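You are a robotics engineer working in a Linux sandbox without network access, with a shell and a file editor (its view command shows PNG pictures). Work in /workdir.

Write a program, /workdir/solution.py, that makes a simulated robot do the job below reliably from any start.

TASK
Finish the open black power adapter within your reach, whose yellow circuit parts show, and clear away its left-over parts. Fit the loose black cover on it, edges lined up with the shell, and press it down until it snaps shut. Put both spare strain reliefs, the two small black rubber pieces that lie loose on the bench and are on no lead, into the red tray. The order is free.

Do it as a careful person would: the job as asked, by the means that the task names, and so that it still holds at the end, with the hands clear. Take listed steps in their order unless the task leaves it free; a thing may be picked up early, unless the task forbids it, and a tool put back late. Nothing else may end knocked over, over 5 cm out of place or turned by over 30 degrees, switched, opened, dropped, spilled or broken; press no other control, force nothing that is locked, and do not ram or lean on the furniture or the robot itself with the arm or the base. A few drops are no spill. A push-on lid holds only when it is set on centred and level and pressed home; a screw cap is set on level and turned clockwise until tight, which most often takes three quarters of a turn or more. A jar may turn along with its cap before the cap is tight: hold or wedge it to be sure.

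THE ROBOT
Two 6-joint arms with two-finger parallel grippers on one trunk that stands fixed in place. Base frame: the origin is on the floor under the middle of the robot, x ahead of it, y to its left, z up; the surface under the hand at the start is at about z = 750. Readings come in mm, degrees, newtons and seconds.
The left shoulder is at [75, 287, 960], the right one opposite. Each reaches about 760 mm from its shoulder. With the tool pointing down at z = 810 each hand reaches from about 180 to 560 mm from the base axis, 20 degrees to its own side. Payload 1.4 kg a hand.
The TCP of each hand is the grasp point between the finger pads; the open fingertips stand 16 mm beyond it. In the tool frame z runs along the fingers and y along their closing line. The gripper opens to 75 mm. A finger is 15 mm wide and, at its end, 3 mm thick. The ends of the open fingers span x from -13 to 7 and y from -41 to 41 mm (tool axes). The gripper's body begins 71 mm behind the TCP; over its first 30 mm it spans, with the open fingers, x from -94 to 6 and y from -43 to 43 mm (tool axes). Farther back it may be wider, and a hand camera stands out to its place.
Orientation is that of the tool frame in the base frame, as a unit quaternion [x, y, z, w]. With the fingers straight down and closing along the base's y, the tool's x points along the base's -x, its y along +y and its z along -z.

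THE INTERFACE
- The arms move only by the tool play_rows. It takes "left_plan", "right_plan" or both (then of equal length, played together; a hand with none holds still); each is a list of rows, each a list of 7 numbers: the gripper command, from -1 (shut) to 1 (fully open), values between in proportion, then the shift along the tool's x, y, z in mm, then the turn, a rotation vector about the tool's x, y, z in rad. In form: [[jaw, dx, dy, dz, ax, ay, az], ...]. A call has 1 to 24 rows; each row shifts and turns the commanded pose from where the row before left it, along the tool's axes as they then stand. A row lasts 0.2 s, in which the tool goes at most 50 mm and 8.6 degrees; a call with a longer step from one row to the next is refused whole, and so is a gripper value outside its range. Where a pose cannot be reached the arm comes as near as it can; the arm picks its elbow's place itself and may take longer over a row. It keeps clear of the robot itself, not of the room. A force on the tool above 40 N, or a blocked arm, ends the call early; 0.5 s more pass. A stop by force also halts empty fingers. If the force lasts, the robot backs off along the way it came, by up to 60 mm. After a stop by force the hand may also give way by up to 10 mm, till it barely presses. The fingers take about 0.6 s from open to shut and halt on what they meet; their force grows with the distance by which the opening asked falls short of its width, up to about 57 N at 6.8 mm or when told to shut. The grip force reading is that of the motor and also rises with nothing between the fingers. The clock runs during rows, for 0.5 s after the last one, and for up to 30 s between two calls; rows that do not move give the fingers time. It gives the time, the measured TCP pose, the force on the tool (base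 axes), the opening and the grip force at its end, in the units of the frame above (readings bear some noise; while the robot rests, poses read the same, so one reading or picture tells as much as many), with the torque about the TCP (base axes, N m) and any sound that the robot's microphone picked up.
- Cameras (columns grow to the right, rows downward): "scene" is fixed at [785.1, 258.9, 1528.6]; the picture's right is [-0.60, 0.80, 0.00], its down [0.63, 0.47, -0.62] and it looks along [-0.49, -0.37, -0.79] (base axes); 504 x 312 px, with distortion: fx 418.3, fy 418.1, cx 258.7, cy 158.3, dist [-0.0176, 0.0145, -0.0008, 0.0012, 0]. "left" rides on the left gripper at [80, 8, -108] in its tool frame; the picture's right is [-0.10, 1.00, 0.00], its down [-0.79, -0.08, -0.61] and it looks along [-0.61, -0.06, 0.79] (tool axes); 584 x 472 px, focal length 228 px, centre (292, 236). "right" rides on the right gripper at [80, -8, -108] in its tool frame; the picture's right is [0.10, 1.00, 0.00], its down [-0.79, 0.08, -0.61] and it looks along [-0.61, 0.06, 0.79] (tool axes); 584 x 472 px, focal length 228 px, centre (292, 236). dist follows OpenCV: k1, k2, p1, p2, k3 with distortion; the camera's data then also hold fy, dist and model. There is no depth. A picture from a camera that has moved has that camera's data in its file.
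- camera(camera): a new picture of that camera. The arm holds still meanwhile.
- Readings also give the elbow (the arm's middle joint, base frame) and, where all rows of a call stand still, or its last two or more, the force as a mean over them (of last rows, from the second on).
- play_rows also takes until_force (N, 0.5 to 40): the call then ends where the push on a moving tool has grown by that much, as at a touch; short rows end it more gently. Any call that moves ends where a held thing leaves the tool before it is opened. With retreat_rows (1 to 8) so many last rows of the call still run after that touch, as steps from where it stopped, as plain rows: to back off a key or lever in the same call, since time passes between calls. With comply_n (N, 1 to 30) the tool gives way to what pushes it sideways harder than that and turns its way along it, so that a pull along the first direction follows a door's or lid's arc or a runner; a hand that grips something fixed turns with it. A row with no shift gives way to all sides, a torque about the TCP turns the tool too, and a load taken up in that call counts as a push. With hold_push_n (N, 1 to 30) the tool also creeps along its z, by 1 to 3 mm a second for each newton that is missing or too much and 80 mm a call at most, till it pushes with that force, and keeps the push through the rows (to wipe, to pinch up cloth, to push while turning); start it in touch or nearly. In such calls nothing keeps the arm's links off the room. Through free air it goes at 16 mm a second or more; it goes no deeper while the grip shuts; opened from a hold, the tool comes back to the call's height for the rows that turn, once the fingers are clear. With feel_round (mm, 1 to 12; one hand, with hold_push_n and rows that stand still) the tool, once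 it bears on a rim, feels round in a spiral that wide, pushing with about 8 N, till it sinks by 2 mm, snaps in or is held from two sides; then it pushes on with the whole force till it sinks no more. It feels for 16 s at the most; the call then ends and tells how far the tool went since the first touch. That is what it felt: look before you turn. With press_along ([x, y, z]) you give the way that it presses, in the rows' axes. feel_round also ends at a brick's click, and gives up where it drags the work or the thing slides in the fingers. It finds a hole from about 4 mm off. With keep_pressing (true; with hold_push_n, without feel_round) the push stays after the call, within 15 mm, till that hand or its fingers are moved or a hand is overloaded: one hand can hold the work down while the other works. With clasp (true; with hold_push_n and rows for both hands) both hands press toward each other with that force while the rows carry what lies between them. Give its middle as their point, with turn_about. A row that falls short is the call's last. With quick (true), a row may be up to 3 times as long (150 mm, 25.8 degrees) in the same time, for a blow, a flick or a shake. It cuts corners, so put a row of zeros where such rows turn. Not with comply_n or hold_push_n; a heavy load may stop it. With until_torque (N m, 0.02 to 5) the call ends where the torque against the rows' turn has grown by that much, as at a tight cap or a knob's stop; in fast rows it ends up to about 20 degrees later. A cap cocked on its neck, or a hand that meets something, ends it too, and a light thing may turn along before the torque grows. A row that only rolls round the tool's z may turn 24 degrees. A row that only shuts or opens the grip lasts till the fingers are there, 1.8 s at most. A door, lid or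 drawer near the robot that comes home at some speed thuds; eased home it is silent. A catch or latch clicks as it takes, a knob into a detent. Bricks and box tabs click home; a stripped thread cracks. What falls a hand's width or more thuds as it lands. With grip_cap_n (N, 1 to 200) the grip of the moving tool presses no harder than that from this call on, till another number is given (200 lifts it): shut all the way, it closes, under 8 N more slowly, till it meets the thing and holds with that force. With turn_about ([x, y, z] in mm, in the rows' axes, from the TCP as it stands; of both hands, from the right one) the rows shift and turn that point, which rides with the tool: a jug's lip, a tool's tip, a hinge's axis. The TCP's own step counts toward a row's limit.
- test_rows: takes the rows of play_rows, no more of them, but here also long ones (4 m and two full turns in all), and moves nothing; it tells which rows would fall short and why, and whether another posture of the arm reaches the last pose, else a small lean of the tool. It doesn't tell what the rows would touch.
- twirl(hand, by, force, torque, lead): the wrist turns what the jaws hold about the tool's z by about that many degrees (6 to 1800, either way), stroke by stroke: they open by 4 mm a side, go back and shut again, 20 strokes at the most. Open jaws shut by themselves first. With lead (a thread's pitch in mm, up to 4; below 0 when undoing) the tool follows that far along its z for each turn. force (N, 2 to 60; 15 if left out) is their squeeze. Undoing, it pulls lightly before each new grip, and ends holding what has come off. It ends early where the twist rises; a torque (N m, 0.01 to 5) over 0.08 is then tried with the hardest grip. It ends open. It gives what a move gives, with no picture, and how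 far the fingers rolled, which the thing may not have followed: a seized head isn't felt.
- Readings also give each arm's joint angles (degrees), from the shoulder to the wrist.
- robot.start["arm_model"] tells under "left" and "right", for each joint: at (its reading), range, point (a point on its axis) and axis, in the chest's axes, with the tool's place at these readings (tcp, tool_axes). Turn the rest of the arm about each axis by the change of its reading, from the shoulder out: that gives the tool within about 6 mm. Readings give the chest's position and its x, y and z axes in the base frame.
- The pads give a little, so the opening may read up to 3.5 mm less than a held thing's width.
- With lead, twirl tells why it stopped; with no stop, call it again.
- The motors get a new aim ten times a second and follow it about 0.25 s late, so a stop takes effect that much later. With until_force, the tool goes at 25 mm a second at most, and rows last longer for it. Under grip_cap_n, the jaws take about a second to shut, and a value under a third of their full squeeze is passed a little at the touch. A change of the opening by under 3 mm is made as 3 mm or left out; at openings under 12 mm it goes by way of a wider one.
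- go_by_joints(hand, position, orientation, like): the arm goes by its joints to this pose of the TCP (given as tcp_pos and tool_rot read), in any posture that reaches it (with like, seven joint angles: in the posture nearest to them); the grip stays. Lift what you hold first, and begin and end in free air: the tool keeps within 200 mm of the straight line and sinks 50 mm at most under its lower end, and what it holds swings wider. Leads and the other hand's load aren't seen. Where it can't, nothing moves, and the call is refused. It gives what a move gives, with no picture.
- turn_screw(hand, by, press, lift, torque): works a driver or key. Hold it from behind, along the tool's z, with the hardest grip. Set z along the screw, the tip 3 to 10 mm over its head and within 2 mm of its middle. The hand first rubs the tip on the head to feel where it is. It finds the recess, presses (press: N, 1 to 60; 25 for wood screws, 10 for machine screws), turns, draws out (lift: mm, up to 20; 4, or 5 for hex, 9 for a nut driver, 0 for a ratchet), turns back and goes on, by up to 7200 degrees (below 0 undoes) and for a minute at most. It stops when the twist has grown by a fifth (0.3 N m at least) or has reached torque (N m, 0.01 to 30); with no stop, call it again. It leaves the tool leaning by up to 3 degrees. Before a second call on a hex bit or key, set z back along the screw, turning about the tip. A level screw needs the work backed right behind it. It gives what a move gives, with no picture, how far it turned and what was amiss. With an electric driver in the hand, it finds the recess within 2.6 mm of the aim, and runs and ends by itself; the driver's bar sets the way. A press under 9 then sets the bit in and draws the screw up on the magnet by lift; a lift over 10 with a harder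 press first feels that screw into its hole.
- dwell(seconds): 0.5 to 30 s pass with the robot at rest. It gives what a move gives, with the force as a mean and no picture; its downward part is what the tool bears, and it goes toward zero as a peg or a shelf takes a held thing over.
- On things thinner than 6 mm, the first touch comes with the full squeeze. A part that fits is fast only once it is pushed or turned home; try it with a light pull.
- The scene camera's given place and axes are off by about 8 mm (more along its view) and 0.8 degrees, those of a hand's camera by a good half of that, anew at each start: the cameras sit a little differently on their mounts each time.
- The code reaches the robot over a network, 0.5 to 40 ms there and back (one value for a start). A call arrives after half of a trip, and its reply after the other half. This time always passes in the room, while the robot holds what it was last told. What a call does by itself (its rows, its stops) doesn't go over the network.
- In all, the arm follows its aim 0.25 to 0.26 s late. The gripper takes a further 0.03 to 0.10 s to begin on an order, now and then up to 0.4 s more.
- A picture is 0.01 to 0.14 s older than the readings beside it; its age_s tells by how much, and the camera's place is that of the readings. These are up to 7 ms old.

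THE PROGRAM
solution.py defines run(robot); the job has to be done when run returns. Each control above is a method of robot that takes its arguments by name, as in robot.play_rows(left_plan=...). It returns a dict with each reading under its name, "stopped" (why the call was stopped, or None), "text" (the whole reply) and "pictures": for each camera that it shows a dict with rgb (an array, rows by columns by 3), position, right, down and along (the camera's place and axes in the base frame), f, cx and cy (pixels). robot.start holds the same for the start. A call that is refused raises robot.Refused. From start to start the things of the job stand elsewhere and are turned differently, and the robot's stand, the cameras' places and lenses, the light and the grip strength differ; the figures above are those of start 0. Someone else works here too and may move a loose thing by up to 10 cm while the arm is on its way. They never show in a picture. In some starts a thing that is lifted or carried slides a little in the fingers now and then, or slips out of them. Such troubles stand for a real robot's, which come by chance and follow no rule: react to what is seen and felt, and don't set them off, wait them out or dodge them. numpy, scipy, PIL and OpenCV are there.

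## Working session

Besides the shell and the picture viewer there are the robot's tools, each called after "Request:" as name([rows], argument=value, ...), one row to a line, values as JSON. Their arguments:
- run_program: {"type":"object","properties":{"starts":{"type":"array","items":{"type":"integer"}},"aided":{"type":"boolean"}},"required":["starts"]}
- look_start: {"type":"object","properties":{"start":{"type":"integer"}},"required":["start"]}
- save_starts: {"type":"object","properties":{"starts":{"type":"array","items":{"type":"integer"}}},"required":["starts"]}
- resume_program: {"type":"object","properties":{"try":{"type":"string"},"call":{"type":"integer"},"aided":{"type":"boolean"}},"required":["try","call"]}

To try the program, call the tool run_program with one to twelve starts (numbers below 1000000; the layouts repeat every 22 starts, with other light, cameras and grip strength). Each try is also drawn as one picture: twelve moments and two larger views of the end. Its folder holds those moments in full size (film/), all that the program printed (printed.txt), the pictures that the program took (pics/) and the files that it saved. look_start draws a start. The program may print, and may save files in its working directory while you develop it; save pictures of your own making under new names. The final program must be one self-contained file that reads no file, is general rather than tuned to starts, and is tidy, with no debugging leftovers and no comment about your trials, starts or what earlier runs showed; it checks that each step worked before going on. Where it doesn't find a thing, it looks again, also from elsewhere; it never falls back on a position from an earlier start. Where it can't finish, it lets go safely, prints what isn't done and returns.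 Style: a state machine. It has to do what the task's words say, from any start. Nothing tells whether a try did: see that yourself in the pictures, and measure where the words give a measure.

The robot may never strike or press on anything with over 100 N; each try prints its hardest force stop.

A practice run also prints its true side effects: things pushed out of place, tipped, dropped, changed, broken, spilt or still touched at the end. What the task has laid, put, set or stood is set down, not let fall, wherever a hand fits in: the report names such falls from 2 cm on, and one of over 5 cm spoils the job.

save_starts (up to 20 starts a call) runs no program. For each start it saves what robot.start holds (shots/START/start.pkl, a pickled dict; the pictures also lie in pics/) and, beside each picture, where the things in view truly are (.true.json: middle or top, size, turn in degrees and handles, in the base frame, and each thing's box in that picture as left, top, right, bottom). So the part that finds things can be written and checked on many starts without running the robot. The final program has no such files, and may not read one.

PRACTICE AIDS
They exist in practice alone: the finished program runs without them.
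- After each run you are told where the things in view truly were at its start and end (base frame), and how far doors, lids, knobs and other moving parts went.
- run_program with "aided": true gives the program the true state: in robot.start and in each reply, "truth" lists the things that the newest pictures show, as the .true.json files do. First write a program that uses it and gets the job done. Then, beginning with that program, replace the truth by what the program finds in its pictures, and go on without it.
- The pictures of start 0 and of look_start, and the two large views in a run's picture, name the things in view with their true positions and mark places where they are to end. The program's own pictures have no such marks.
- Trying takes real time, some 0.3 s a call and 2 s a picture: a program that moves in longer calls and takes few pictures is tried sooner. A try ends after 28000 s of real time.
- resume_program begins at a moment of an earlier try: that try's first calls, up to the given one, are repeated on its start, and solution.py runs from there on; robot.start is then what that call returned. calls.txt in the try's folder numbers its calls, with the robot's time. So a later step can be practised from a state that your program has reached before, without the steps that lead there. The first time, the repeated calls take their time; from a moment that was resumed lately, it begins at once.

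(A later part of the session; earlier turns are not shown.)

View /workdir/view/m.png

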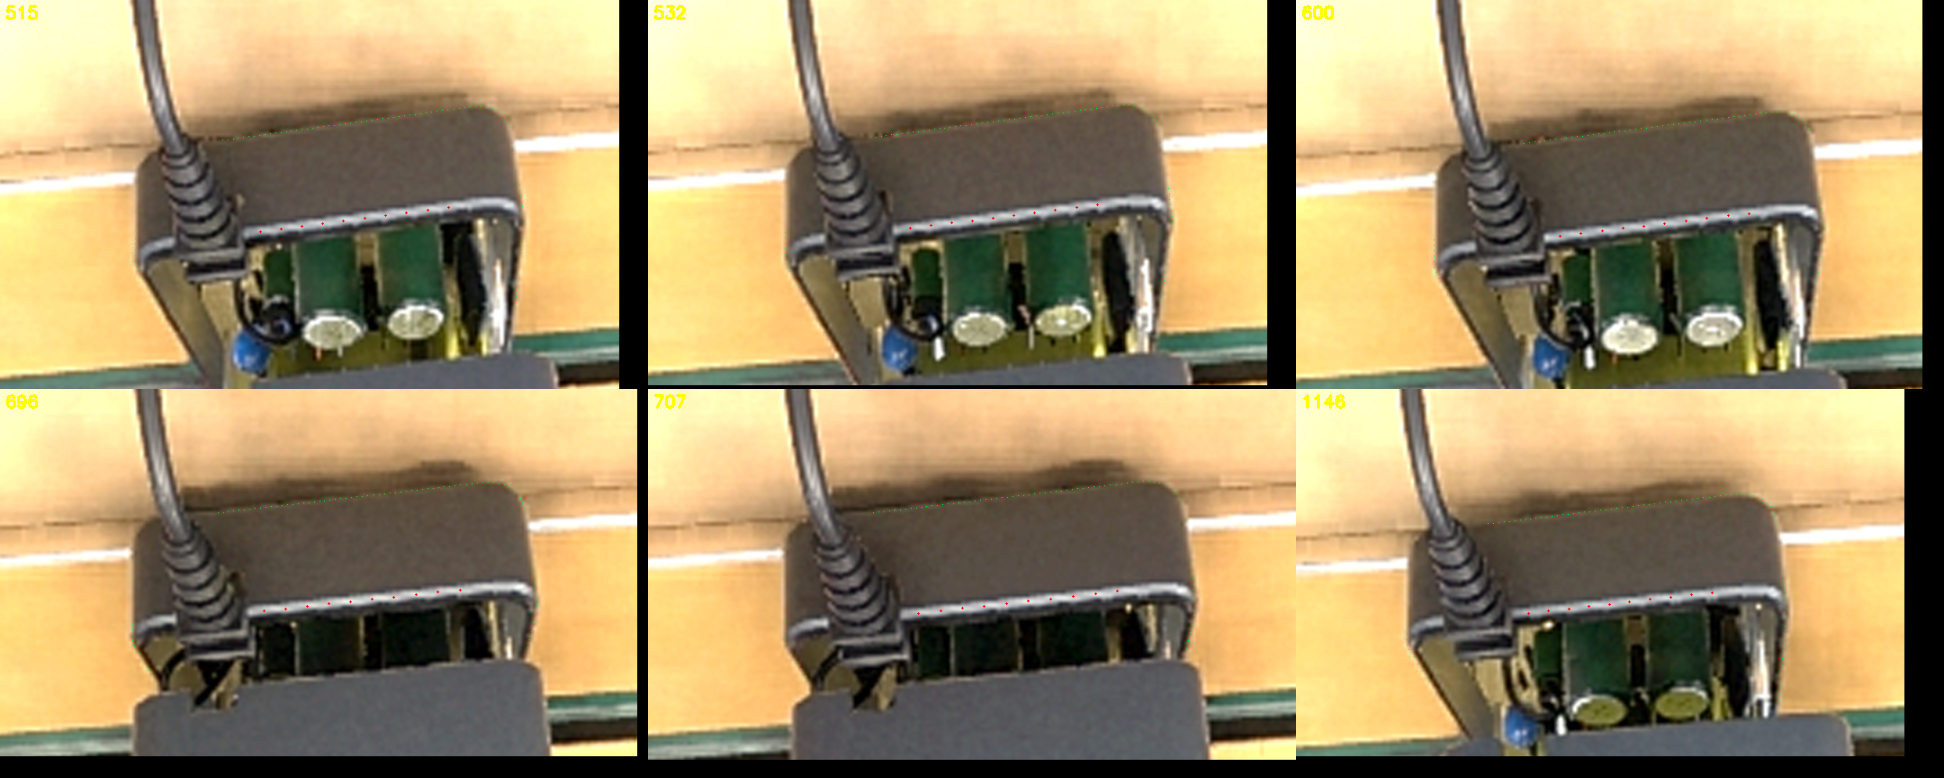

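```bash
cd /workdir; ls; ls src; wc -l src/*; cat src/c_arm.py
```

```text
__pycache__
dev
pics
runs
shots
solution.py
src
src_081
src_094
src_098
src_101
src_102
src_103
start0
view
a_base.py
b_vision.py
c_arm.py
d_things.py
e_reliefs.py
f_job.py
  180 src/a_base.py
  370 src/b_vision.py
  340 src/c_arm.py
  218 src/d_things.py
  215 src/e_reliefs.py
  601 src/f_job.py
 1924 total
# ---------------------------------------------------------------- the arms

TRAVEL_Z = 860.0      # the hand clears everything on the bench at this height


class Arm:
    """One arm with its hand and camera. Poses given to it are true poses in the bench frame."""

    JOINTS = [0, 1, 3, 4, 5, 6]
    FRICTION = np.array([0.2, 1.15, 0.6, 0.55, 0.25, 0.4])   # how far the aim leads each joint before it slips
    LEVER = np.array([9.0, 9.0, 5.0, 4.0, 3.0, 1.2])         # mm at the hand per degree
    STIFFNESS = np.radians([80.0, 80, 80, 10, 10, 10])       # N m per degree
    PARKED = {"left": np.array([-40.0, 0, 98, 82, 90, 0]), "right": np.array([8.0, 5, 95, 80, 90, 8])}
    LEAST_BEND, GOOD_BEND = 38.0, 65.0                       # of the elbow: the straighter the arm, the more it jerks

    def __init__(self, robot, side):
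        self.robot, self.side = robot, side
        start = robot.start
        model = start["arm_model"][side]
        self.zero, self.limits, self.pivots, self.axes = (
            np.array(model[key], float)[self.JOINTS] for key in ("at", "range", "point", "axis"))
        self.axes /= norm(self.axes, axis=1)[:, None]
        self.zero_tool = frame(Rotation.from_matrix(np.transpose(model["tool_axes"])).as_matrix(), model["tcp"])
        self.chest = frame(Rotation.from_matrix(np.transpose(start["chest axes"])).as_matrix(),
                           start["chest position"])
        self.from_base = np.eye(4)
        self.error = np.zeros(6)          # from the pose that is read to the true one
        self.placed = False               # whether a picture has told that error yet
        self.overrating = 0.0             # how much too high the pictures put the hand
        self.jaw = 1.0
        self.sounds = []                  # what was heard while this arm moved
        self.note(start)
        self.aim = self.joints.copy()     # the joint angles that the motors are told
        self.remainder = np.eye(4)        # what the rows, which go in tenths of a mm, have missed that aim by
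        self.nominal_mount = inv(self.read_pose) @ View(start["pictures"][side]).pose
        self.mount, self.calibrated = self.nominal_mount, False
        self.gains = white_balance(start["pictures"][side])

    # Kinematics

    def forward(self, joints):
        """The pose that is read at these joint angles, and its slopes by them."""
        link = self.from_base @ self.chest
        pivots, axes = np.zeros((6, 3)), np.zeros((6, 3))
        for k, rotation in enumerate(turn(self.axes * (joints - self.zero)[:, None])):
            pivots[k], axes[k] = apply(link, self.pivots[k]), link[:3, :3] @ self.axes[k]
            link = link @ frame(rotation, self.pivots[k] - rotation @ self.pivots[k])
        pose = link @ self.zero_tool
        return pose, np.vstack([np.radians(np.cross(axes, pose[:3, 3] - pivots)).T, axes.T])

    def inverse(self, pose, joints):
        """Joint angles near the given ones at which that pose is read, and what is left over."""
        weight = np.array([1, 1, 1, 3, 3, 3.0])
        for _ in range(25):
            reached, slopes = self.forward(joints)
            miss, slopes = between(reached, pose) * weight, slopes * weight[:, None]
            if norm(miss) < 0.02:
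                break
            step = np.linalg.solve(slopes.T @ slopes + 0.005 * np.eye(6), slopes.T @ miss)
            joints = np.clip(joints + step * min(1, 25 / max(abs(step).max(), 1e-9)), *self.limits.T)
            joints[2] = max(joints[2], 16.0)
        return joints, norm(miss)

    def to_read(self, pose):
        return nudged(pose, -self.error)

    def joints_for(self, pose):
        """Joint angles for a true pose, or None where it is out of reach."""
        joints, miss = self.inverse(self.to_read(pose), np.array([30.0, 50, 60, 50, 90, 0]))
        margin = np.minimum(joints - self.limits[:, 0], self.limits[:, 1] - joints).min()
        return joints if miss < 0.3 and joints[2] > self.LEAST_BEND - 8 and margin > 3 else None

    def bend(self, pose):
        joints = self.joints_for(pose)
        return 0.0 if joints is None else joints[2]

    def way_to(self, spot):
        """From the shoulder to a spot, as seen from above."""
        return np.asarray(spot)[:2] - apply(self.from_base @ self.chest, self.pivots[0])[:2]

    def heading(self, spot):
        """The yaw at which the arm points at a spot."""
        return np.degrees(np.arctan2(*self.way_to(spot)[::-1]))

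    def easiest(self, leans, poses_at):
        """The first lean at whose poses the elbow is well bent, else the best one; None if all are out of reach."""
        bends = {}
        for lean in leans:
            bends[lean] = min(map(self.bend, poses_at(lean)))
            if bends[lean] > self.GOOD_BEND:
                break
        lean = max(bends, key=bends.get)
        return lean if bends[lean] > self.LEAST_BEND else None

    def lean_for(self, places, leans):
        """The easiest lean with which the fingertips reach all the places, or None."""
        return self.easiest(leans, lambda lean: [tip_at(place, lean) for place in places])

    def vantage(self, spot, distance):
        """A pose at which the fingers point at the spot from that far, or None."""
        def pose_at(lean):
            return backed(frame(pointing(self.heading(spot), lean), spot), distance)

        lean = self.easiest(range(0, 41, 4), lambda lean: [pose_at(lean)])
        return None if lean is None else pose_at(lean)

    # Readings

    def note(self, reply):
        self.reply = reply
        joints = np.array(reply[self.side + "_joint angles"], float)[self.JOINTS]
        pose, slopes = self.forward(joints)
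        # The angles are read in tenths of a degree; the tool's position is read more finely.
        rest = apply(self.from_base, reply[self.side + "_tcp_pos"]) - pose[:3, 3]
        self.joints = joints + np.linalg.pinv(slopes[:3]) @ rest
        self.read_pose = self.forward(self.joints)[0]
        self.opening = reply[self.side + "_width"]
        self.force = self.from_base[:3, :3] @ reply[self.side + "_ft_force"]

    def use_bench(self, bench):
        self.from_base = inv(bench)
        self.note(self.reply)

    @property
    def pose(self):
        return nudged(self.read_pose, self.error)

    @property
    def strain(self):
        """How far the aim leads each joint, as a share of what its friction bears."""
        return (self.aim - self.joints) / self.FRICTION

    @property
    def clearance(self):
        """How high over the bench the lower fingertip is."""
        tips = apply(self.pose, box([6], (-self.opening / 2, self.opening / 2), [TIP_Z]))
        return np.min(tips[:, 2] - surface_height(tips[:, 0]))

    @property
    def holding(self):
        """Whether something keeps the fingers from shutting."""
        return self.jaw == -1 and self.opening > 2.5

    # Motion

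    def play(self, path, still=0, **options):
        """Send the aim through these joint angles; tells whether the arm went the whole way."""
        rows, last = [], self.forward(self.aim)[0] @ self.remainder
        for joints in path:
            start, way = last, between(last, self.forward(joints)[0])
            count = int(max(norm(way[:3]) / 48, norm(way[3:]) / 8.4)) + 1
            for k in range(count):
                step = inv(last) @ nudged(start, way * (k + 1) / count)
                shift, spin = step[:3, 3].round(1), Rotation.from_matrix(step[:3, :3]).as_rotvec().round(4)
                rows.append([self.jaw, *shift.tolist(), *spin.tolist()])
                last = last @ frame(turn(np.degrees(spin)), shift)
        rows += [[self.jaw] + [0.0] * 6] * still
        for first in range(0, len(rows), 24):
            reply = self.robot.play_rows(**{self.side + "_plan": rows[first:first + 24]}, **options)
            self.note(reply)
            self.sounds += [sound for sound in ("snap", "pop") if sound in str(reply.get("heard"))]
            if reply["stopped"] or "out of reach" in reply["text"]:
                self.aim = self.joints.copy()
                self.anchor()
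                return False
        if len(path):
            self.aim, self.remainder = path[-1], inv(self.forward(path[-1])[0]) @ last
        return True

    def path_to(self, goal, pace, straight=True):
        """Joint angles, a row apart, from the present aim to the goal."""
        start, end = self.forward(self.aim)[0], self.forward(goal)[0]
        way = between(start, end)
        swing = 0 if straight else np.max(abs(goal - self.aim) * self.LEVER)
        count = int(max(norm(way[:3]), swing, norm(way[3:]) * 5) / pace) + 1
        path = []
        for share in np.arange(1, count) / count:
            joints = self.aim + share * (goal - self.aim)
            path.append(self.inverse(nudged(start, share * way), joints)[0] if straight else joints)
        return path + [goal]

    def drive(self, goal, pace, straight=True):
        """Go to these joint angles, aiming each past its goal by what friction will hold it back."""
        return self.play(self.path_to(goal + 0.7 * np.sign(goal - self.joints) * self.FRICTION, pace, straight))

    def move(self, pose, pace=20.0):
        """Go to the pose along a straight line, if it is within reach."""
        goal, miss = self.inverse(self.to_read(pose), self.joints)
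        return miss < 1 and self.drive(goal, pace)

    def travel(self, pose, pace=35.0):
        """Go to the pose by the joints, at a safe height."""
        goal = None if pose is None else self.joints_for(pose)
        if goal is None or not self.rise_clear():
            return False
        above = self.inverse(self.to_read(raised(pose, max(TRAVEL_Z - pose[2, 3], 0))), goal)[0]
        return self.drive(above, pace, straight=False) and (pose[2, 3] >= TRAVEL_Z or self.move(pose))

    def rise(self, height, pace=15.0):
        """Go straight up, or by the shoulder alone where the arm is too stretched for that."""
        if self.joints_for(raised(self.pose, height)) is not None:
            return self.move(raised(self.pose, height), pace)
        return self.drive(self.joints + np.eye(6)[1] * height / self.forward(self.joints)[1][2, 1], pace, False)

    def rise_clear(self):
        return self.pose[2, 3] > TRAVEL_Z - 10 or self.rise(TRAVEL_Z - self.pose[2, 3])

    def park(self):
        """Lift the hand and swing it out of the other arm's way."""
        self.rise_clear()
        return self.drive(self.PARKED[self.side], 45.0, straight=False)

    def anchor(self):
        """Give the motors their present aim anew, outright: rows only ever shift it."""
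        pose = inv(self.from_base) @ self.forward(self.aim)[0]
        with suppress(self.robot.Refused):      # the motors then keep the aim that they have
            self.note(self.robot.go_by_joints(hand=self.side, position=pose[:3, 3].tolist(),
                                              orientation=Rotation.from_matrix(pose[:3, :3]).as_quat().tolist(),
                                              like=np.insert(self.aim, 2, 0).tolist()))

    def relax(self):
        """Aim at where the arm stands, so that friction alone holds it."""
        return self.play([self.joints])

    def edge_toward(self, pose, slack, in_step=False):
        """Wind up a little the aim of each joint that has to move.

        In step, the joints keep the hand on a straight way. Else the shoulder, which jerks most, moves only if it must.
        """
        slopes, miss = self.forward(self.joints)[1] / slack[:, None], between(self.pose, pose) / slack
        for shoulder in (0.1,) if in_step else (1e4, 0.1):
            wanted = np.linalg.solve(slopes.T @ slopes + np.diag([0.1, shoulder, 0.1, 0.1, 0.1, 0.1]), slopes.T @ miss)
            if abs(miss - slopes @ wanted).max() < 0.7:
                break
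        way, wanted = np.sign(wanted), abs(wanted) / self.FRICTION
        gain = 0.3 / max(0.43, *wanted[1:4]) if in_step else 0.7
        wound = way * (np.maximum(way * self.strain, 0.4) + np.minimum(gain * wanted, 0.3))
        return self.play([self.joints + self.FRICTION * np.where(wanted > 0.15, wound, 0.5 * self.strain)])

    def creep(self, pose, slack, angle=0.8):
        """Come to rest at the pose, within the slack along x, y and z; back off upward from anything in the way."""
        slack, strained = np.r_[slack, angle, angle, 0.75 * angle], 0
        for _ in range(40):
            if np.all(abs(between(self.pose, pose)) < slack):
                self.play([], still=1)
                if np.all(abs(between(self.pose, pose)) < 1.2 * slack):
                    return True
            elif not self.edge_toward(pose, slack):
                break
            strained = strained + 1 if abs(self.strain[1:4]).max() > 2.5 else 0
            if strained > 2:
                self.rise(6)
                break
        return False

    def feel_down(self, pose):
        """Sink toward the pose until the hand bears on something, and rest there; tells whether it does."""
        aim = np.inf
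        for _ in range(80):
            height = self.pose[2, 3] - pose[2, 3]
            aim = np.clip(aim - 0.5, height - 9, height - 3.5)      # it sinks on while the hand is held up
            if height < 0 or not self.edge_toward(raised(pose, aim), np.ones(6), in_step=True):
                break
            if self.force[2] > 5:
                return self.relax()
        self.relax()
        return False

    def push(self, force, joints):
        """From these joint angles, aim each joint as far ahead as it takes to push down with that force."""
        pose, slopes = self.forward(joints)
        way = np.r_[0.4 * pose[:2, 2], -1]       # a little along the fingers, where the arm is stiffer
        torques = force * way @ slopes[:3] / np.radians(1) / 1000
        return self.play(self.path_to(joints + torques / self.STIFFNESS, 8.0, straight=False), still=2)

    def drag(self, shift):
        """With the fingertips on a thing, draw it along the bench."""
        touch = self.read_pose
        for share in np.linspace(0, 1, 5):
            if not self.push(8, self.inverse(nudged(touch, share * np.r_[shift, 0, 0, 0, 0]), self.joints)[0]):
                break
        self.relax()

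    def set_down(self, pose):
        """Lower the small thing between the fingertips till it rests, and let go of it."""
        self.move(raised(pose, 20), 12)
        self.feel_down(raised(pose, 3))
        self.set_opening(self.opening + 12)
        self.rise(70)

    def set_opening(self, opening, **options):
        self.jaw = float(np.clip(2 * opening / FULL_OPENING - 1, -1, 1))
        return self.play([], still=3, **options)

    # Sight

    def view_of(self, picture):
        view = View(picture, self.gains)
        read_pose, view.pose = self.from_base @ view.pose, self.mount
        pinched = [box((-22, 18), (-14, 14), (0, 24))] if self.holding and self.opening < 30 else []
        for part in hand_parts(self.opening) + pinched:
            view.hidden |= view.silhouette(part, 3 if self.calibrated else 12)
        view.pose = read_pose
        return view

    def place(self, view):
        """Place a view by the bench's edges, and learn from it how far the readings are off."""
        near, wide = np.array([3, 0, 3, 1, 1, 1.0]), np.array([12, 0, 9, 3, 3, 3.0])
        guess = raised(self.pose, self.overrating)
        fits = [fit_bench(view, guess, self.mount, near)] if self.placed else []
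        for spread in (near * 1.5, wide):
            if not fits or max(share for _, share in fits) < 0.55:
                fits.append(fit_bench(view, align_bench(view, guess, self.mount, spread), self.mount, spread))
        doubt = 0.04 * self.placed       # the error's angles change little from pose to pose
        tool, share = max(fits, key=lambda fit: fit[1] - doubt * norm(between(self.pose, fit[0])[3:]))
        view.placed = share > 0.35
        if view.placed:
            self.error, self.placed = between(self.read_pose, raised(tool, -self.overrating)), True
        view.pose = self.pose @ self.mount
        view.balance()
        return view

    def calibrate(self, views):
        """Find how the camera sits on the hand, from views taken with the fingers fully open."""
        mount, support = fit_mount(views, self.nominal_mount, FULL_OPENING)
        if support > 0.6:
            self.mount, self.calibrated = mount, True

    def gauge(self):
        """With a fingertip on the bench, learn how much too high the pictures put the hand; tells whether it could."""
        if not self.look().placed or abs(self.clearance) > 5.5:
            return False
        self.overrating += self.clearance
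        self.error[2] -= self.clearance
        return True

    def look(self):
        return self.place(self.view_of(self.robot.camera(camera=self.side)["pictures"][self.side]))
```

```bash
cd /workdir; cat src/f_job.py
```

```text
# ------------------------------------------------------- the state machine

class Job:
    """Each state is a method that does one step, checks it and returns the state that follows."""

    MOST_VISITS = 40
    # Attempt by attempt, in the shell: how high the finger brushes the wire in, where the cover is let go
    # and where along it the fingers squeeze.
    WIRE_HEIGHTS = (20.5, 19.5, 21.5, 22.5)
    SEAT_OFFSETS = ((0.2, 0.2), (0, 0.1), (0.6, 0.4), (-0.6, -0.2))
    SQUEEZE_SPOTS = (-3, 35, -25, 35, -3, 35)
    ADAPTER_SPOTS = [(-110, 0), (-40, 120), (-40, -70), (-20, 40), (-20, 210), (-20, -160), (-110, 140), (50, 60)]
    SEARCH_SPOTS = [(-60, -130), (-60, 0), (-60, -260), (-60, 110), (-150, -60), (40, -60), (40, -200), (-150, 70),
                    (40, 70), (-150, -190), (30, -330), (130, -230), (130, 60), (-20, -190), (-20, -70), (-20, 40)]
    LEFT_SEARCH_SPOTS = [(-110, 60), (-110, 190), (0, 170), (-20, 250)]

    def __init__(self, robot):
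        self.robot = robot
        self.left, self.right = Arm(robot, "left"), Arm(robot, "right")
        self.working = self.left      # the other arm is parked
        pictures = robot.start["pictures"]
        self.bench = find_bench(View(pictures["scene"], white_balance(pictures["scene"])),
                                [arm.view_of(pictures[arm.side]) for arm in self.arms])
        for arm in self.arms:
            arm.use_bench(self.bench)
        self.views = {arm: [arm.place(arm.view_of(pictures[arm.side]))] for arm in self.arms}
        self.shell = self.shell_place = self.cover = self.cover_place = self.held = self.lean = None
        self.wire_attempts = self.seatings = self.squeezes = self.slides = self.presses = 0
        self.gauged = self.brushed = self.wire_in = self.snapped = self.popped = self.shut = False
        self.tray = self.relief = self.ground = None
        self.reliefs_lifted = self.searches = 0
        self.sighted, self.grips, self.in_tray = [], [], []

    @property
    def arms(self):
        return self.left, self.right

    def run(self):
        for state in (self.get_ready, self.find_adapter, self.withdraw, self.check_tray, self.withdraw):
            self.work_from(state)
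        if not self.shut:
            print("Not done: the adapter's cover is not snapped shut.")
        if len(self.in_tray) < 2:
            print(f"Not done: {len(self.in_tray)} of the 2 spare strain reliefs lie in the tray.")

    def work_from(self, first):
        """Go from state to state until one ends the work or comes round too often. After a fault, begin anew."""
        state, visits = first, Counter()
        while state is not None and visits[state] < self.MOST_VISITS:
            visits[state] += 1
            try:
                state = state()
            except Exception as fault:
                print(f"Fault in {state.__name__}: {fault!r}")
                visits[first] += self.MOST_VISITS // 4
                with suppress(Exception):
                    self.withdraw()
                state = first

    def get_ready(self):
        for arm in self.arms:
            arm.park()
            arm.anchor()

    def withdraw(self):
        """Set down whatever a hand still holds, and take both hands away."""
        if self.working.holding and self.working.opening > CASE_WIDTH / 2:
            self.lay_cover_aside()
        elif self.working.holding:
            self.set_relief_aside()
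        for arm in self.arms:
            if arm.holding:
                arm.feel_down(raised(arm.pose, -120))
                arm.set_opening(arm.opening + 12)
            arm.park()

    def look_at(self, arm, spot, distance):
        """A view of a spot, or None where the arm cannot get one. The first views also calibrate the camera."""
        if arm is not self.working:
            self.working.park()
            self.working = arm
        if not arm.travel(arm.vantage([*spot[:2], BOARD_Z], distance)):
            return None
        view = arm.look()
        if not arm.calibrated and arm.opening > FULL_OPENING - 1:
            self.views[arm].append(view)
            if len(self.views[arm]) > 3:
                arm.calibrate(self.views[arm])
        return view

    def scene(self):
        return scene_view(self.robot.camera(camera="scene")["pictures"]["scene"], self.bench)

    # Keeping track of the shell and the cover

    def see_shell(self, view):
        """Bring the open shell's pose up to date; tells whether the view shows it."""
        fits = [(None, 0.0) if self.shell is None else fit_shell(view, self.shell, [2, 4, 1], [1.5, 4, 1])]
        if fits[0][1] < 0.55:
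            shell, support = find_shell(view, self.bench)
            fits.append((shell, support - 0.15 * (self.shell is not None)))      # the known place comes first
        shell, support = max(fits, key=lambda fit: fit[1])
        seen = view.placed and support > 0.45 and lies_open(view, shell)
        if seen:
            self.shell = shell
        return seen

    def see_cover(self, view):
        """Bring the pose of the cover on the bench up to date; tells whether the view shows it."""
        fits = [(None, 0.0)]
        if self.cover is not None:
            fits.append(fit_shape(view, COVER, self.cover, [5, 5, 1, 0.5, 0.5, 3], [3, 5, 0, 0, 0, 2]))
        if fits[-1][1] < 0.65:
            fits += find_cases(view, self.bench, COVER, self.shell)
        cover, support = max(fits, key=lambda fit: fit[1])
        if view.placed and support > 0.55:
            yaw = yaw_of(self.shell) + wrapped(yaw_of(cover) - yaw_of(self.shell), 180)
            self.cover = flat(*cover[:2, 3], ground_under(cover), yaw)
        return view.placed and support > 0.55

    def see_cover_on_shell(self, view):
        """Fit the cover where it lies on the shell; tells whether it is there."""
        shell, support = fit_covered_shell(view, self.shell)
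        if view.placed and support > 0.5:
            self.shell = shell
        cover, support = fit_cover_on(view, self.shell)
        self.cover = cover if view.placed and support > 0.54 else None
        if self.cover is not None and self.cover_lies(20.3, 2.5):      # that low, the lip keeps it in line
            self.shell = flat(*cover[:2, 3], self.shell[2, 3], yaw_of(cover))
        return self.cover is not None

    def see_leaning_cover(self, view):
        """Look for a cover that has fallen with one long side on the shell; tells whether it shows."""
        cover, support = find_leaning_cover(view, self.shell)
        if view.placed and support > 0.62:
            self.cover = cover
        return view.placed and support > 0.62

    def follow_cover(self, view):
        """Bring the pose of a cover that leans on the shell up to date; tells whether the view shows it."""
        self.cover, support = fit_shape(view, COVER, self.cover, [3, 3, 3, 3, 3, 2], [3, 4, 2, 2, 2, 2])
        return view.placed and support > 0.45

    def see_covered_shell(self, view):
        """Find the shell under its cover, turned about as it last was; tells whether the view shows it."""
        yaw = yaw_of(self.shell)
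        for case, support in find_cases(view, self.bench, CLOSED_ADAPTER)[:1]:
            if support > max([0.5] + [fit[1] for fit in find_cases(view, self.bench, COVER)]):
                self.shell = flat(*case[:2, 3], ground_under(case), yaw + wrapped(yaw_of(case) - yaw, 180))
                return self.see_cover_on_shell(view)
        return False

    def see_held_cover(self, view):
        """Look whether the cover has slid in the hand; tells whether it shows there."""
        cover, support = fit_held_cover(view, self.left.pose @ self.held)
        self.held = inv(self.left.pose) @ cover
        return support > 0.45

    def see_shell_below(self, view):
        """Bring the shell's pose up to date from the end that the held cover leaves in sight; tells if it shows."""
        hidden = view.silhouette(apply(self.left.pose @ self.held, COVER), 2)
        shell, support = fit_shell(view, self.shell, [1, 4, 2], [0, 4, 0], hidden)
        if abs(yaw_of(shell) - yaw_of(self.shell)) < 1.2:      # too little of it shows to trust a slight turn
            shell, support = fit_shell(view, self.shell, [0.3, 4, 0], [0, 4, 0], hidden)
        seen = view.placed and support > 0.5 and rim_offset(view, shell) is not None
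        if seen:
            self.shell = ranged(view, shell, hidden)
        return seen

    def cover_lies(self, highest, steepest, farthest=5.8):
        """Whether the cover lies on the shell no higher, no more aslant and no farther off its middle than that."""
        miss = between(np.eye(4), inv(self.shell) @ self.cover)
        return np.all(abs(miss) < [farthest, farthest, highest, steepest, steepest, 3])

    # The adapter

    def find_adapter(self):
        """Find the adapter, open or covered, and the loose cover."""
        arm = self.left
        arm.set_opening(FULL_OPENING)
        self.cover, found = None, False
        for spot in ([] if self.shell is None else [self.shell[:2, 3]]) + self.ADAPTER_SPOTS:
            view = self.look_at(arm, spot, 130)
            if view is None:
                continue
            if self.held is not None and self.see_leaning_cover(view):
                return self.grip_cover
            found = self.see_shell(view) or found
            if found:
                self.see_cover(view)
            elif self.held is not None and (self.see_cover_on_shell(view) or self.see_covered_shell(view)):
                return self.check_cover
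            if found and arm.calibrated and self.cover is not None:
                return self.grip_cover if self.wire_in else self.approach_shell
        return self.find_adapter

    def beside_wire(self, x, y, z):
        """The open hand's pose with one fingertip at this spot of the shell, on the side of the output wire."""
        return tip_at(self.shell @ flat(x + self.lean / 4, y, z, 0), self.lean, FULL_OPENING / 2)

    def approach_shell(self):
        """Bring the open hand over the end of the shell where the lead comes out."""
        arm = self.left
        self.lean = arm.lean_for([self.shell @ flat(-43, 6, 20, 0)], range(6, 40, 3))
        arm.set_opening(FULL_OPENING, grip_cap_n=200)
        if self.lean is None or not (arm.travel(self.beside_wire(-45, -33, 75)) and self.see_shell(arm.look())):
            return self.find_adapter
        return self.tuck_wire if self.gauged else self.gauge_height

    def gauge_height(self):
        """The bench's edges give heights a little wrongly: touch it astride the shell to learn by how much."""
        arm = self.left
        if not (arm.move(self.beside_wire(-38, -37, 42)) and self.see_shell(arm.look())):
            return self.find_adapter
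        arm.move(self.beside_wire(-38, -37, 10), 8)
        self.gauged = arm.feel_down(self.beside_wire(-38, -37, -10)) and arm.gauge()
        arm.rise(40, 10)
        return self.tuck_wire

    def tuck_wire(self):
        """The output wire bulges over the shell's side, where the cover would pinch it: brush it in with a finger."""
        arm, height = self.left, self.WIRE_HEIGHTS[self.wire_attempts % len(self.WIRE_HEIGHTS)]
        view = arm.move(self.beside_wire(-45, -31, 42), 10) and arm.look()
        if not (view and self.see_shell(view)):
            return self.find_adapter
        self.wire_in = self.brushed and wire_contrast(view, self.shell) < 0.5
        if self.wire_in:
            return self.grip_cover
        self.wire_attempts += 1
        arm.move(self.beside_wire(-45, -31, height + 7), 8)
        for z in (height + 3, height, height):
            arm.creep(self.beside_wire(-45, -31, z), [1.5, 1, 0.5 if z == height else 1.5], 1.2)
            if not self.see_shell(arm.look()):
                return self.find_adapter
        arm.set_opening(48)
        arm.set_opening(FULL_OPENING)
        self.brushed = True
        return self.tuck_wire

    def grip_cover(self):
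        """Take the cover by its long sides, from the bench or from where it lies askew on the shell."""
        arm, on_shell = self.left, self.cover[2, 3] > BOARD_Z + 5
        leaning = abs(angles_of(self.cover)[2]) > LEANING
        if not on_shell:
            if crowded(self.cover, self.shell):
                return self.drag_cover
            self.cover_place = self.cover

        def as_gripped():
            """Shutting fingers level a cover that lies only a little aslant."""
            yaw, _, roll = angles_of(self.cover)
            return flat(*self.cover[:3, 3], yaw) @ frame(turn([roll * leaning, 0, 0]), 0)

        def over_cover(z):
            return tip_at(as_gripped() @ flat(-7, 0, (9 if leaning else 4.5) + z, 0), lean)

        lean = arm.lean_for([raised(as_gripped() if leaning else self.shell, 30)], range(19, 41, 3))
        if lean is not None and arm.bend(tip_at(raised(self.cover_place, 60), lean)) < arm.LEAST_BEND + 7:
            lean = arm.lean_for([raised(self.cover_place, 5)], range(lean, 41, 3))
        if lean is None:
            return self.find_adapter
        see = self.follow_cover if leaning else self.see_cover_on_shell if on_shell else self.see_cover
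        arm.set_opening(FULL_OPENING)
        for go, z in ((arm.travel, 55), (arm.move, 25), (arm.move, 25)):
            if not (go(over_cover(z)) and see(arm.look())):
                return self.find_adapter
            if abs(between(arm.pose, over_cover(25))).max() < 5:
                break
        arm.move(over_cover(7), 8)
        arm.creep(over_cover(0), [2, 1, 1.2], 1.2)
        if arm.pose[2, 3] < over_cover(4)[2, 3]:
            arm.set_opening(0, grip_cap_n=40)
        if abs(arm.opening - CASE_WIDTH) > 4:
            arm.set_opening(FULL_OPENING)
            return self.find_adapter
        if on_shell:
            self.held = inv(over_cover(0)) @ as_gripped() @ frame(turn([0, angles_of(self.cover)[1], 0]), 0)
            return self.lay_cover_aside
        cover, _ = fit_shape(arm.look(), COVER, self.cover, [5, 5, 5, 0.5, 1, 3], [2, 3, 1, 0, 0, 1])
        self.held, self.shell_place = inv(arm.pose) @ cover, self.shell
        # Whatever height and pitch the flat cover seems to have, the shell will seem to have too.
        seeming = between(np.eye(4), inv(self.cover) @ cover) * [0, 0, 1, 0, 1, 0]
        self.shell = flat(*self.shell[:2, 3], ground_under(self.shell), yaw_of(self.shell)) @ nudged(np.eye(4), seeming)
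        return self.line_up_cover

    def drag_cover(self):
        """Where the shell leaves the fingers no room, draw the cover away from it by its top."""
        arm = self.left
        top = flat(*self.cover[:2, 3], BOARD_Z + COVER_HEIGHT, 0)
        lean = arm.lean_for([raised(top, 40)], range(9, 41, 3))
        apart = self.cover[1, 3] - self.shell[1, 3]
        arm.set_opening(20)
        if lean and arm.travel(tip_at(raised(top, 40), lean)) and arm.feel_down(tip_at(raised(top, -12), lean)):
            arm.drag([0, np.copysign(110, apart) - apart])
        arm.rise(35)
        return self.find_adapter

    def carry_cover(self, place):
        """Bring the cover over a place, clear of the circuit parts; tells whether it is still in the hand."""
        arm = self.left
        height = (arm.pose @ self.held)[2, 3] - BOARD_Z
        if 5 < height < PARTS_HEIGHT:
            arm.creep(raised(arm.pose, 38 - height), [0.7, 0.7, 2])
        cover = arm.pose @ self.held
        arm.rise(BOARD_Z + 45 + tilt_of(cover) / 2 - cover[2, 3], 10)
        if arm.holding:
            arm.move(raised(place, 45) @ inv(self.held), 15)
        return arm.holding

    def over_seat(self, height):
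        return self.shell @ flat(*self.SEAT_OFFSETS[self.seatings % len(self.SEAT_OFFSETS)], height, 0)

    def line_up_cover(self):
        """Hold the cover level and lined up, a little above the circuit parts."""
        arm = self.left
        self.carry_cover(self.shell)
        misses = 0
        for _ in range(12):
            if not arm.holding:
                return self.find_adapter
            view = arm.look()
            if not (self.see_held_cover(view) and self.see_shell_below(view)):
                misses += 1
            elif np.all(abs(between(self.over_seat(40), arm.pose @ self.held)) < [1.2, 0.5, 3, 1, 1, 0.6]):
                return self.seat_cover
            if misses > 2:
                break
            arm.creep(self.over_seat(40 + misses) @ inv(self.held), [0.8, 0.3, 2], 0.6)
        return self.lay_cover_aside

    def seat_cover(self):
        """Lower the cover to just over the shell's lip, and let it settle there."""
        arm = self.left
        for leeway in (1, 1, 1.2, 1.4, 1.8, 2.5):
            arm.creep(self.over_seat(26.5) @ inv(self.held), [0.5, 0.4, 1.2], 0.7)
            if not arm.holding:
                return self.find_adapter
            seen = self.see_shell_below(arm.look())
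            miss = abs(between(self.over_seat(26.5), arm.pose @ self.held))
            if (seen or leeway > 2) and np.all(miss < leeway * np.array([0.6, 0.55, 1.7, 1.2, 1.2, 0.6])):
                arm.set_opening(70)
                arm.rise(35, 10)
                self.shell = flat(*self.shell[:2, 3], ground_under(self.shell) - 1, yaw_of(self.shell))
                self.shell_place = self.shell
                self.seatings += 1
                self.squeezes = self.slides = self.presses = 0
                self.popped = False
                return self.check_cover
            if miss.max() > 3:
                break
        return self.line_up_cover

    def lay_cover_aside(self):
        """Put the cover back where it lay."""
        arm = self.left
        if self.carry_cover(self.cover_place):
            arm.move(raised(self.cover_place, 10) @ inv(self.held), 10)
            arm.feel_down(raised(self.cover_place, -4) @ inv(self.held))
        arm.set_opening(FULL_OPENING)
        self.wire_in = False
        return self.find_adapter

    def square_cover(self):
        """Squeeze cover and shell together by their long sides, so that the cover's edge drops over the lip."""
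        arm = self.left
        spot = flat(*apply(self.shell, [self.SQUEEZE_SPOTS[self.squeezes], 0, 7.5]), yaw_of(self.shell_place))
        self.squeezes += 1
        lean = arm.lean_for([raised(spot, 23)], range(10, 41, 3))
        arm.set_opening(FULL_OPENING)
        if lean and arm.move(tip_at(raised(spot, 17), lean), 8) and arm.creep(tip_at(spot, lean), [3, 1.2, 1.5], 1):
            arm.set_opening(0, grip_cap_n=40)
            drift = self.shell[0, 3] - self.shell_place[0, 3]
            if drift > 4:      # pushing on the cover has moved the adapter, and its lead pulls
                arm.creep(tip_at(spot @ flat(-min(drift, 12), 0, 1, 0), lean), [2, 3, 1.5], 1.2)
                self.shell = self.shell @ flat(-min(drift, 12), 0, 0, 0)
            arm.set_opening(FULL_OPENING)
        arm.rise(50, 10)
        if not self.see_cover_on_shell(arm.look()):
            return self.find_adapter
        if self.presses < 2 and self.cover_lies(20 + 0.3 * self.seatings, 2.2 + 0.2 * self.seatings):
            return self.press_cover
        along, _, _, roll, pitch, _ = between(np.eye(4), inv(self.shell) @ self.cover)
        if self.squeezes == len(self.SQUEEZE_SPOTS) or along > 5.8 or along > 2 and pitch > 1.8:
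            return self.grip_cover      # from too far on, it cannot slide back
        caught = pitch < -2.2 and abs(roll) < 4      # by its near end, so that a push cannot take it too far
        return self.slide_cover if self.slides < 2 and (caught or self.squeezes == 3) else self.square_cover

    def slide_cover(self):
        """Push the cover on by its end with both fingers, so that it drops into its seat."""
        arm = self.left
        end = flat(*self.cover[:2, 3], self.shell[2, 3], yaw_of(self.shell_place)) @ flat(-CASE_LENGTH / 2, 0, 32, 0)
        lean = arm.lean_for([end], range(24, 41, 3))
        if lean is None:
            return self.find_adapter
        touching = end @ flat(0.22 * lean - 15.5, 0, 0, 0)      # the fingers' slanted front stands that far ahead
        arm.set_opening(30)
        arm.move(tip_at(touching @ flat(-9, 0, 18, 0), lean))
        arm.move(tip_at(touching @ flat(-9, 0, 0, 0), lean), 8)
        for x in (-2, 2, 5):
            arm.creep(tip_at(touching @ flat(x, 0, 0, 0), lean), [1.5, 3, 3], 1.5)
        arm.move(tip_at(touching @ flat(-3, 0, 0, 0), lean), 8)
        arm.move(tip_at(touching @ flat(-3, 0, 25, 0), lean), 10)
        arm.set_opening(FULL_OPENING)
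        arm.move(tip_at(end @ flat(45, 0, 30, 0), lean))
        self.slides += 1
        return self.check_cover

    def press_cover(self):
        """Press on the cover's middle with the shut fingers until it snaps."""
        arm = self.left
        middle = flat(*self.cover[:3, 3], yaw_of(self.cover)) @ flat(4, 0, COVER_HEIGHT, 0)
        lean = arm.lean_for([middle], range(9, 41, 3))
        if lean is None:
            return self.find_adapter
        self.presses += 1
        arm.set_opening(0, grip_cap_n=20)
        arm.move(tip_at(raised(middle, 18), lean))
        arm.creep(tip_at(raised(middle, 8), lean), [1.5, 1.5, 2.5], 2)
        arm.sounds.clear()
        if arm.feel_down(tip_at(raised(middle, -12), lean)):
            touch = arm.joints
            for force in (10, 20, 25, 29):
                if not arm.push(force, touch) or "snap" in arm.sounds:
                    break
            arm.push(0, touch)
        arm.rise(35)
        arm.set_opening(FULL_OPENING)
        self.snapped = arm.sounds[-1:] == ["snap"]
        self.popped = "pop" in arm.sounds
        return self.check_cover

    def check_cover(self):
        """Look how the cover lies on the shell: shut, fit to be pressed, or so that it has to come off again."""
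        if not self.see_cover_on_shell(self.left.look()):
            return self.find_adapter
        self.shut = self.snapped and self.cover_lies(21, 2.5)
        if self.snapped:
            return None if self.shut else self.find_adapter
        # A cover that springs open again has pinched the wire.
        fit = not self.popped and self.squeezes < len(self.SQUEEZE_SPOTS) and self.cover_lies(27, 10, 10)
        return self.square_cover if fit else self.grip_cover

    # The strain reliefs

    def see_tray(self, view):
        """Bring the tray's pose up to date; tells whether the view shows it."""
        fits = [find_tray(view, self.bench)] + ([] if self.tray is None else [fit_tray(view, self.tray)])
        tray, support = max(fits, key=lambda fit: fit[1])
        if support > 0.8:
            self.tray = tray
        return support > 0.8

    def look_at_tray(self):
        """A view that shows the tray from close by, or None."""
        for spot in (None, None, (150, -130), (150, 20), (150, -260)):
            if spot is None and self.tray is None:
                continue
            view = self.look_at(self.right, self.tray[:2, 3] if spot is None else spot, 140)
            if view is not None and self.see_tray(view):
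                return view
            self.see_tray(self.scene())
        return None

    def check_tray(self):
        """Count the reliefs in the tray."""
        self.right.set_opening(FULL_OPENING)
        if self.tray is None:
            self.see_tray(self.scene())
        view = self.look_at_tray()
        if view is None:
            return self.check_tray
        self.in_tray = reliefs_in(view, self.tray)
        return None if min(len(self.in_tray), self.reliefs_lifted) >= 2 else self.find_relief

    def find_relief(self):
        """Search the bench for a loose relief, first where one has been sighted."""
        dismissed = []
        for arm in self.arms:
            arm.set_opening(FULL_OPENING)
        for arm, spots in ((self.right, self.SEARCH_SPOTS), (self.left, self.LEFT_SEARCH_SPOTS)):
            for spot in spots:
                while self.sighted and self.right.calibrated:
                    self.relief = self.sighted.pop(0)
                    if self.look_at_relief():
                        return self.grip_relief
                    dismissed.append(self.relief)
                self.sighted += [relief for relief in self.loose_reliefs(self.look_at(arm, spot, 140))
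                                 if not any_near(self.sighted + dismissed, relief, 25)]
        self.searches += 1
        return self.check_tray if self.searches < 3 else None

    def loose_reliefs(self, view):
        """The reliefs that a view shows. The parts in an adapter that is still open would pass for some."""
        if view is None or not view.placed:
            return []
        self.ground = Ground(view, self.searches)
        unfinished = [] if self.shut or self.shell is None else [self.shell]
        return [relief for relief in self.ground.reliefs() if not any_near(unfinished, relief, 80)]

    def yaws_tried(self):
        return [yaw for relief, yaw in self.grips if any_near([relief], self.relief, 25)]

    def picker(self):
        """The right arm, which reaches the tray, unless the relief is far nearer the left. Failing, they take turns."""
        left, right = (norm(arm.way_to(self.relief[:2, 3])) for arm in self.arms)
        swapped = len(self.yaws_tried()) // 3 % 2 == 1 and max(left, right) < 600
        return self.left if (right > max(505, left + 40)) != swapped else self.right

    def look_at_relief(self):
        """Find the sighted relief again with the arm that is to take it; tells whether it is there."""
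        for aside, distance in ((0, 110), (45, 125)):
            spot = self.relief[:2, 3] - [np.copysign(aside, self.relief[0, 3]), 0]
            view = self.look_at(self.picker(), spot, distance)
            near = [relief for relief in self.loose_reliefs(view) if any_near([self.relief], relief, 35)]
            if near:
                self.relief = within_groove(min(near, key=lambda relief: norm(relief[:2, 3] - self.relief[:2, 3])))
                return True
        return False

    def follow_relief(self, view, reach):
        """Bring the relief's place up to date from close by; tells whether it is there, or behind the tray's rim."""
        if np.sum(redness(view.rgb) * view.silhouette(apply(self.relief, RELIEF))) > 30:
            return True
        relief, contrast, support = fit_relief(view, self.relief[:3, 3], reach)
        if contrast > 22 and support > 0.35:
            self.relief = within_groove(flat(*relief[:2, 3], self.relief[2, 3], yaw_of(self.relief)))
        return contrast > 22 and support > 0.35

    def grip_relief(self):
        """Pinch the relief with the fingertips down on the bench."""
        arm, tried = self.working, self.yaws_tried()
        pose, opening, yaw = plan_grip(arm, self.ground, self.relief, tried)
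        self.grips.append((self.relief, yaw))
        if pose is None:
            return self.find_relief
        offset = pose[:3, 3] - self.relief[:3, 3]

        def over_relief(z):
            return frame(pose[:3, :3], self.relief[:3, 3] + offset + [0, 0, z])

        arm.set_opening(opening)
        for go, z, reach in ((arm.travel, 60, 14), (arm.move, 22, 5)):
            if not (go(over_relief(z)) and (self.follow_relief(arm.look(), reach) or len(tried) > 1)):
                return self.find_relief
        for leeway in (2.5, 3.5, np.inf):
            arm.creep(over_relief(12), [1, 1, 2.5], 1.5)
            arm.feel_down(over_relief(-9))
            view = arm.look()
            down = arm.clearance < 5.5
            if down:      # the touch tells the height better than the picture does
                view.pose = raised(view.pose, -arm.clearance)
            seen = self.follow_relief(view, 6)
            if leeway > 5 or down and not (seen and norm(between(arm.pose, over_relief(0))[:2]) > leeway):
                break
            if not down and abs(self.relief[0, 3]) < GROOVE_HALF:      # a finger has come down on the groove's edge
                offset[0] -= np.copysign(1.2, apply(arm.pose, [0.7, 0, TIP_Z])[0])
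            arm.rise(10, 8)
        arm.set_opening(0, grip_cap_n=20)
        if arm.holding:
            arm.rise(25, 8)
        if arm.holding:
            self.reliefs_lifted += arm is self.right
            return self.place_relief if arm is self.right else self.set_relief_aside
        arm.set_opening(opening)
        self.sighted.insert(0, self.relief)
        return self.find_relief

    def set_relief_aside(self):
        """Set the relief down on bare bench that both arms reach: the left one cannot reach into the tray."""
        arm = self.working
        for spot in ((-90, -110), (-90, -170), (-110, -50)):
            view = self.look_at(arm, spot, 140)
            place = plan_set_aside(arm, Ground(view)) if view is not None and view.placed else None
            if arm.holding and place is not None and arm.travel(tip_at(raised(place, 60), 0)):
                arm.set_down(tip_at(raised(place, -3), 0))
                self.sighted.insert(0, place)
            if not arm.holding:
                return self.find_relief
        return self.set_relief_aside

    def place_relief(self):
        """Set the relief down on the tray's floor."""
        arm = self.right
        view = self.look_at_tray()
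        if not arm.holding:
            return self.check_tray
        if view is None:
            return self.place_relief
        taken = reliefs_in(view, self.tray)
        pose = plan_release(arm, self.tray, taken, self.shell)
        if pose is None or not arm.travel(over_rim(pose)) or not self.see_tray(arm.look()):
            return self.place_relief
        pose = plan_release(arm, self.tray, taken, self.shell)
        if pose is None or not arm.move(over_rim(pose)):
            return self.place_relief
        arm.set_down(pose)
        return self.check_tray


def run(robot):
    Job(robot).run()
```

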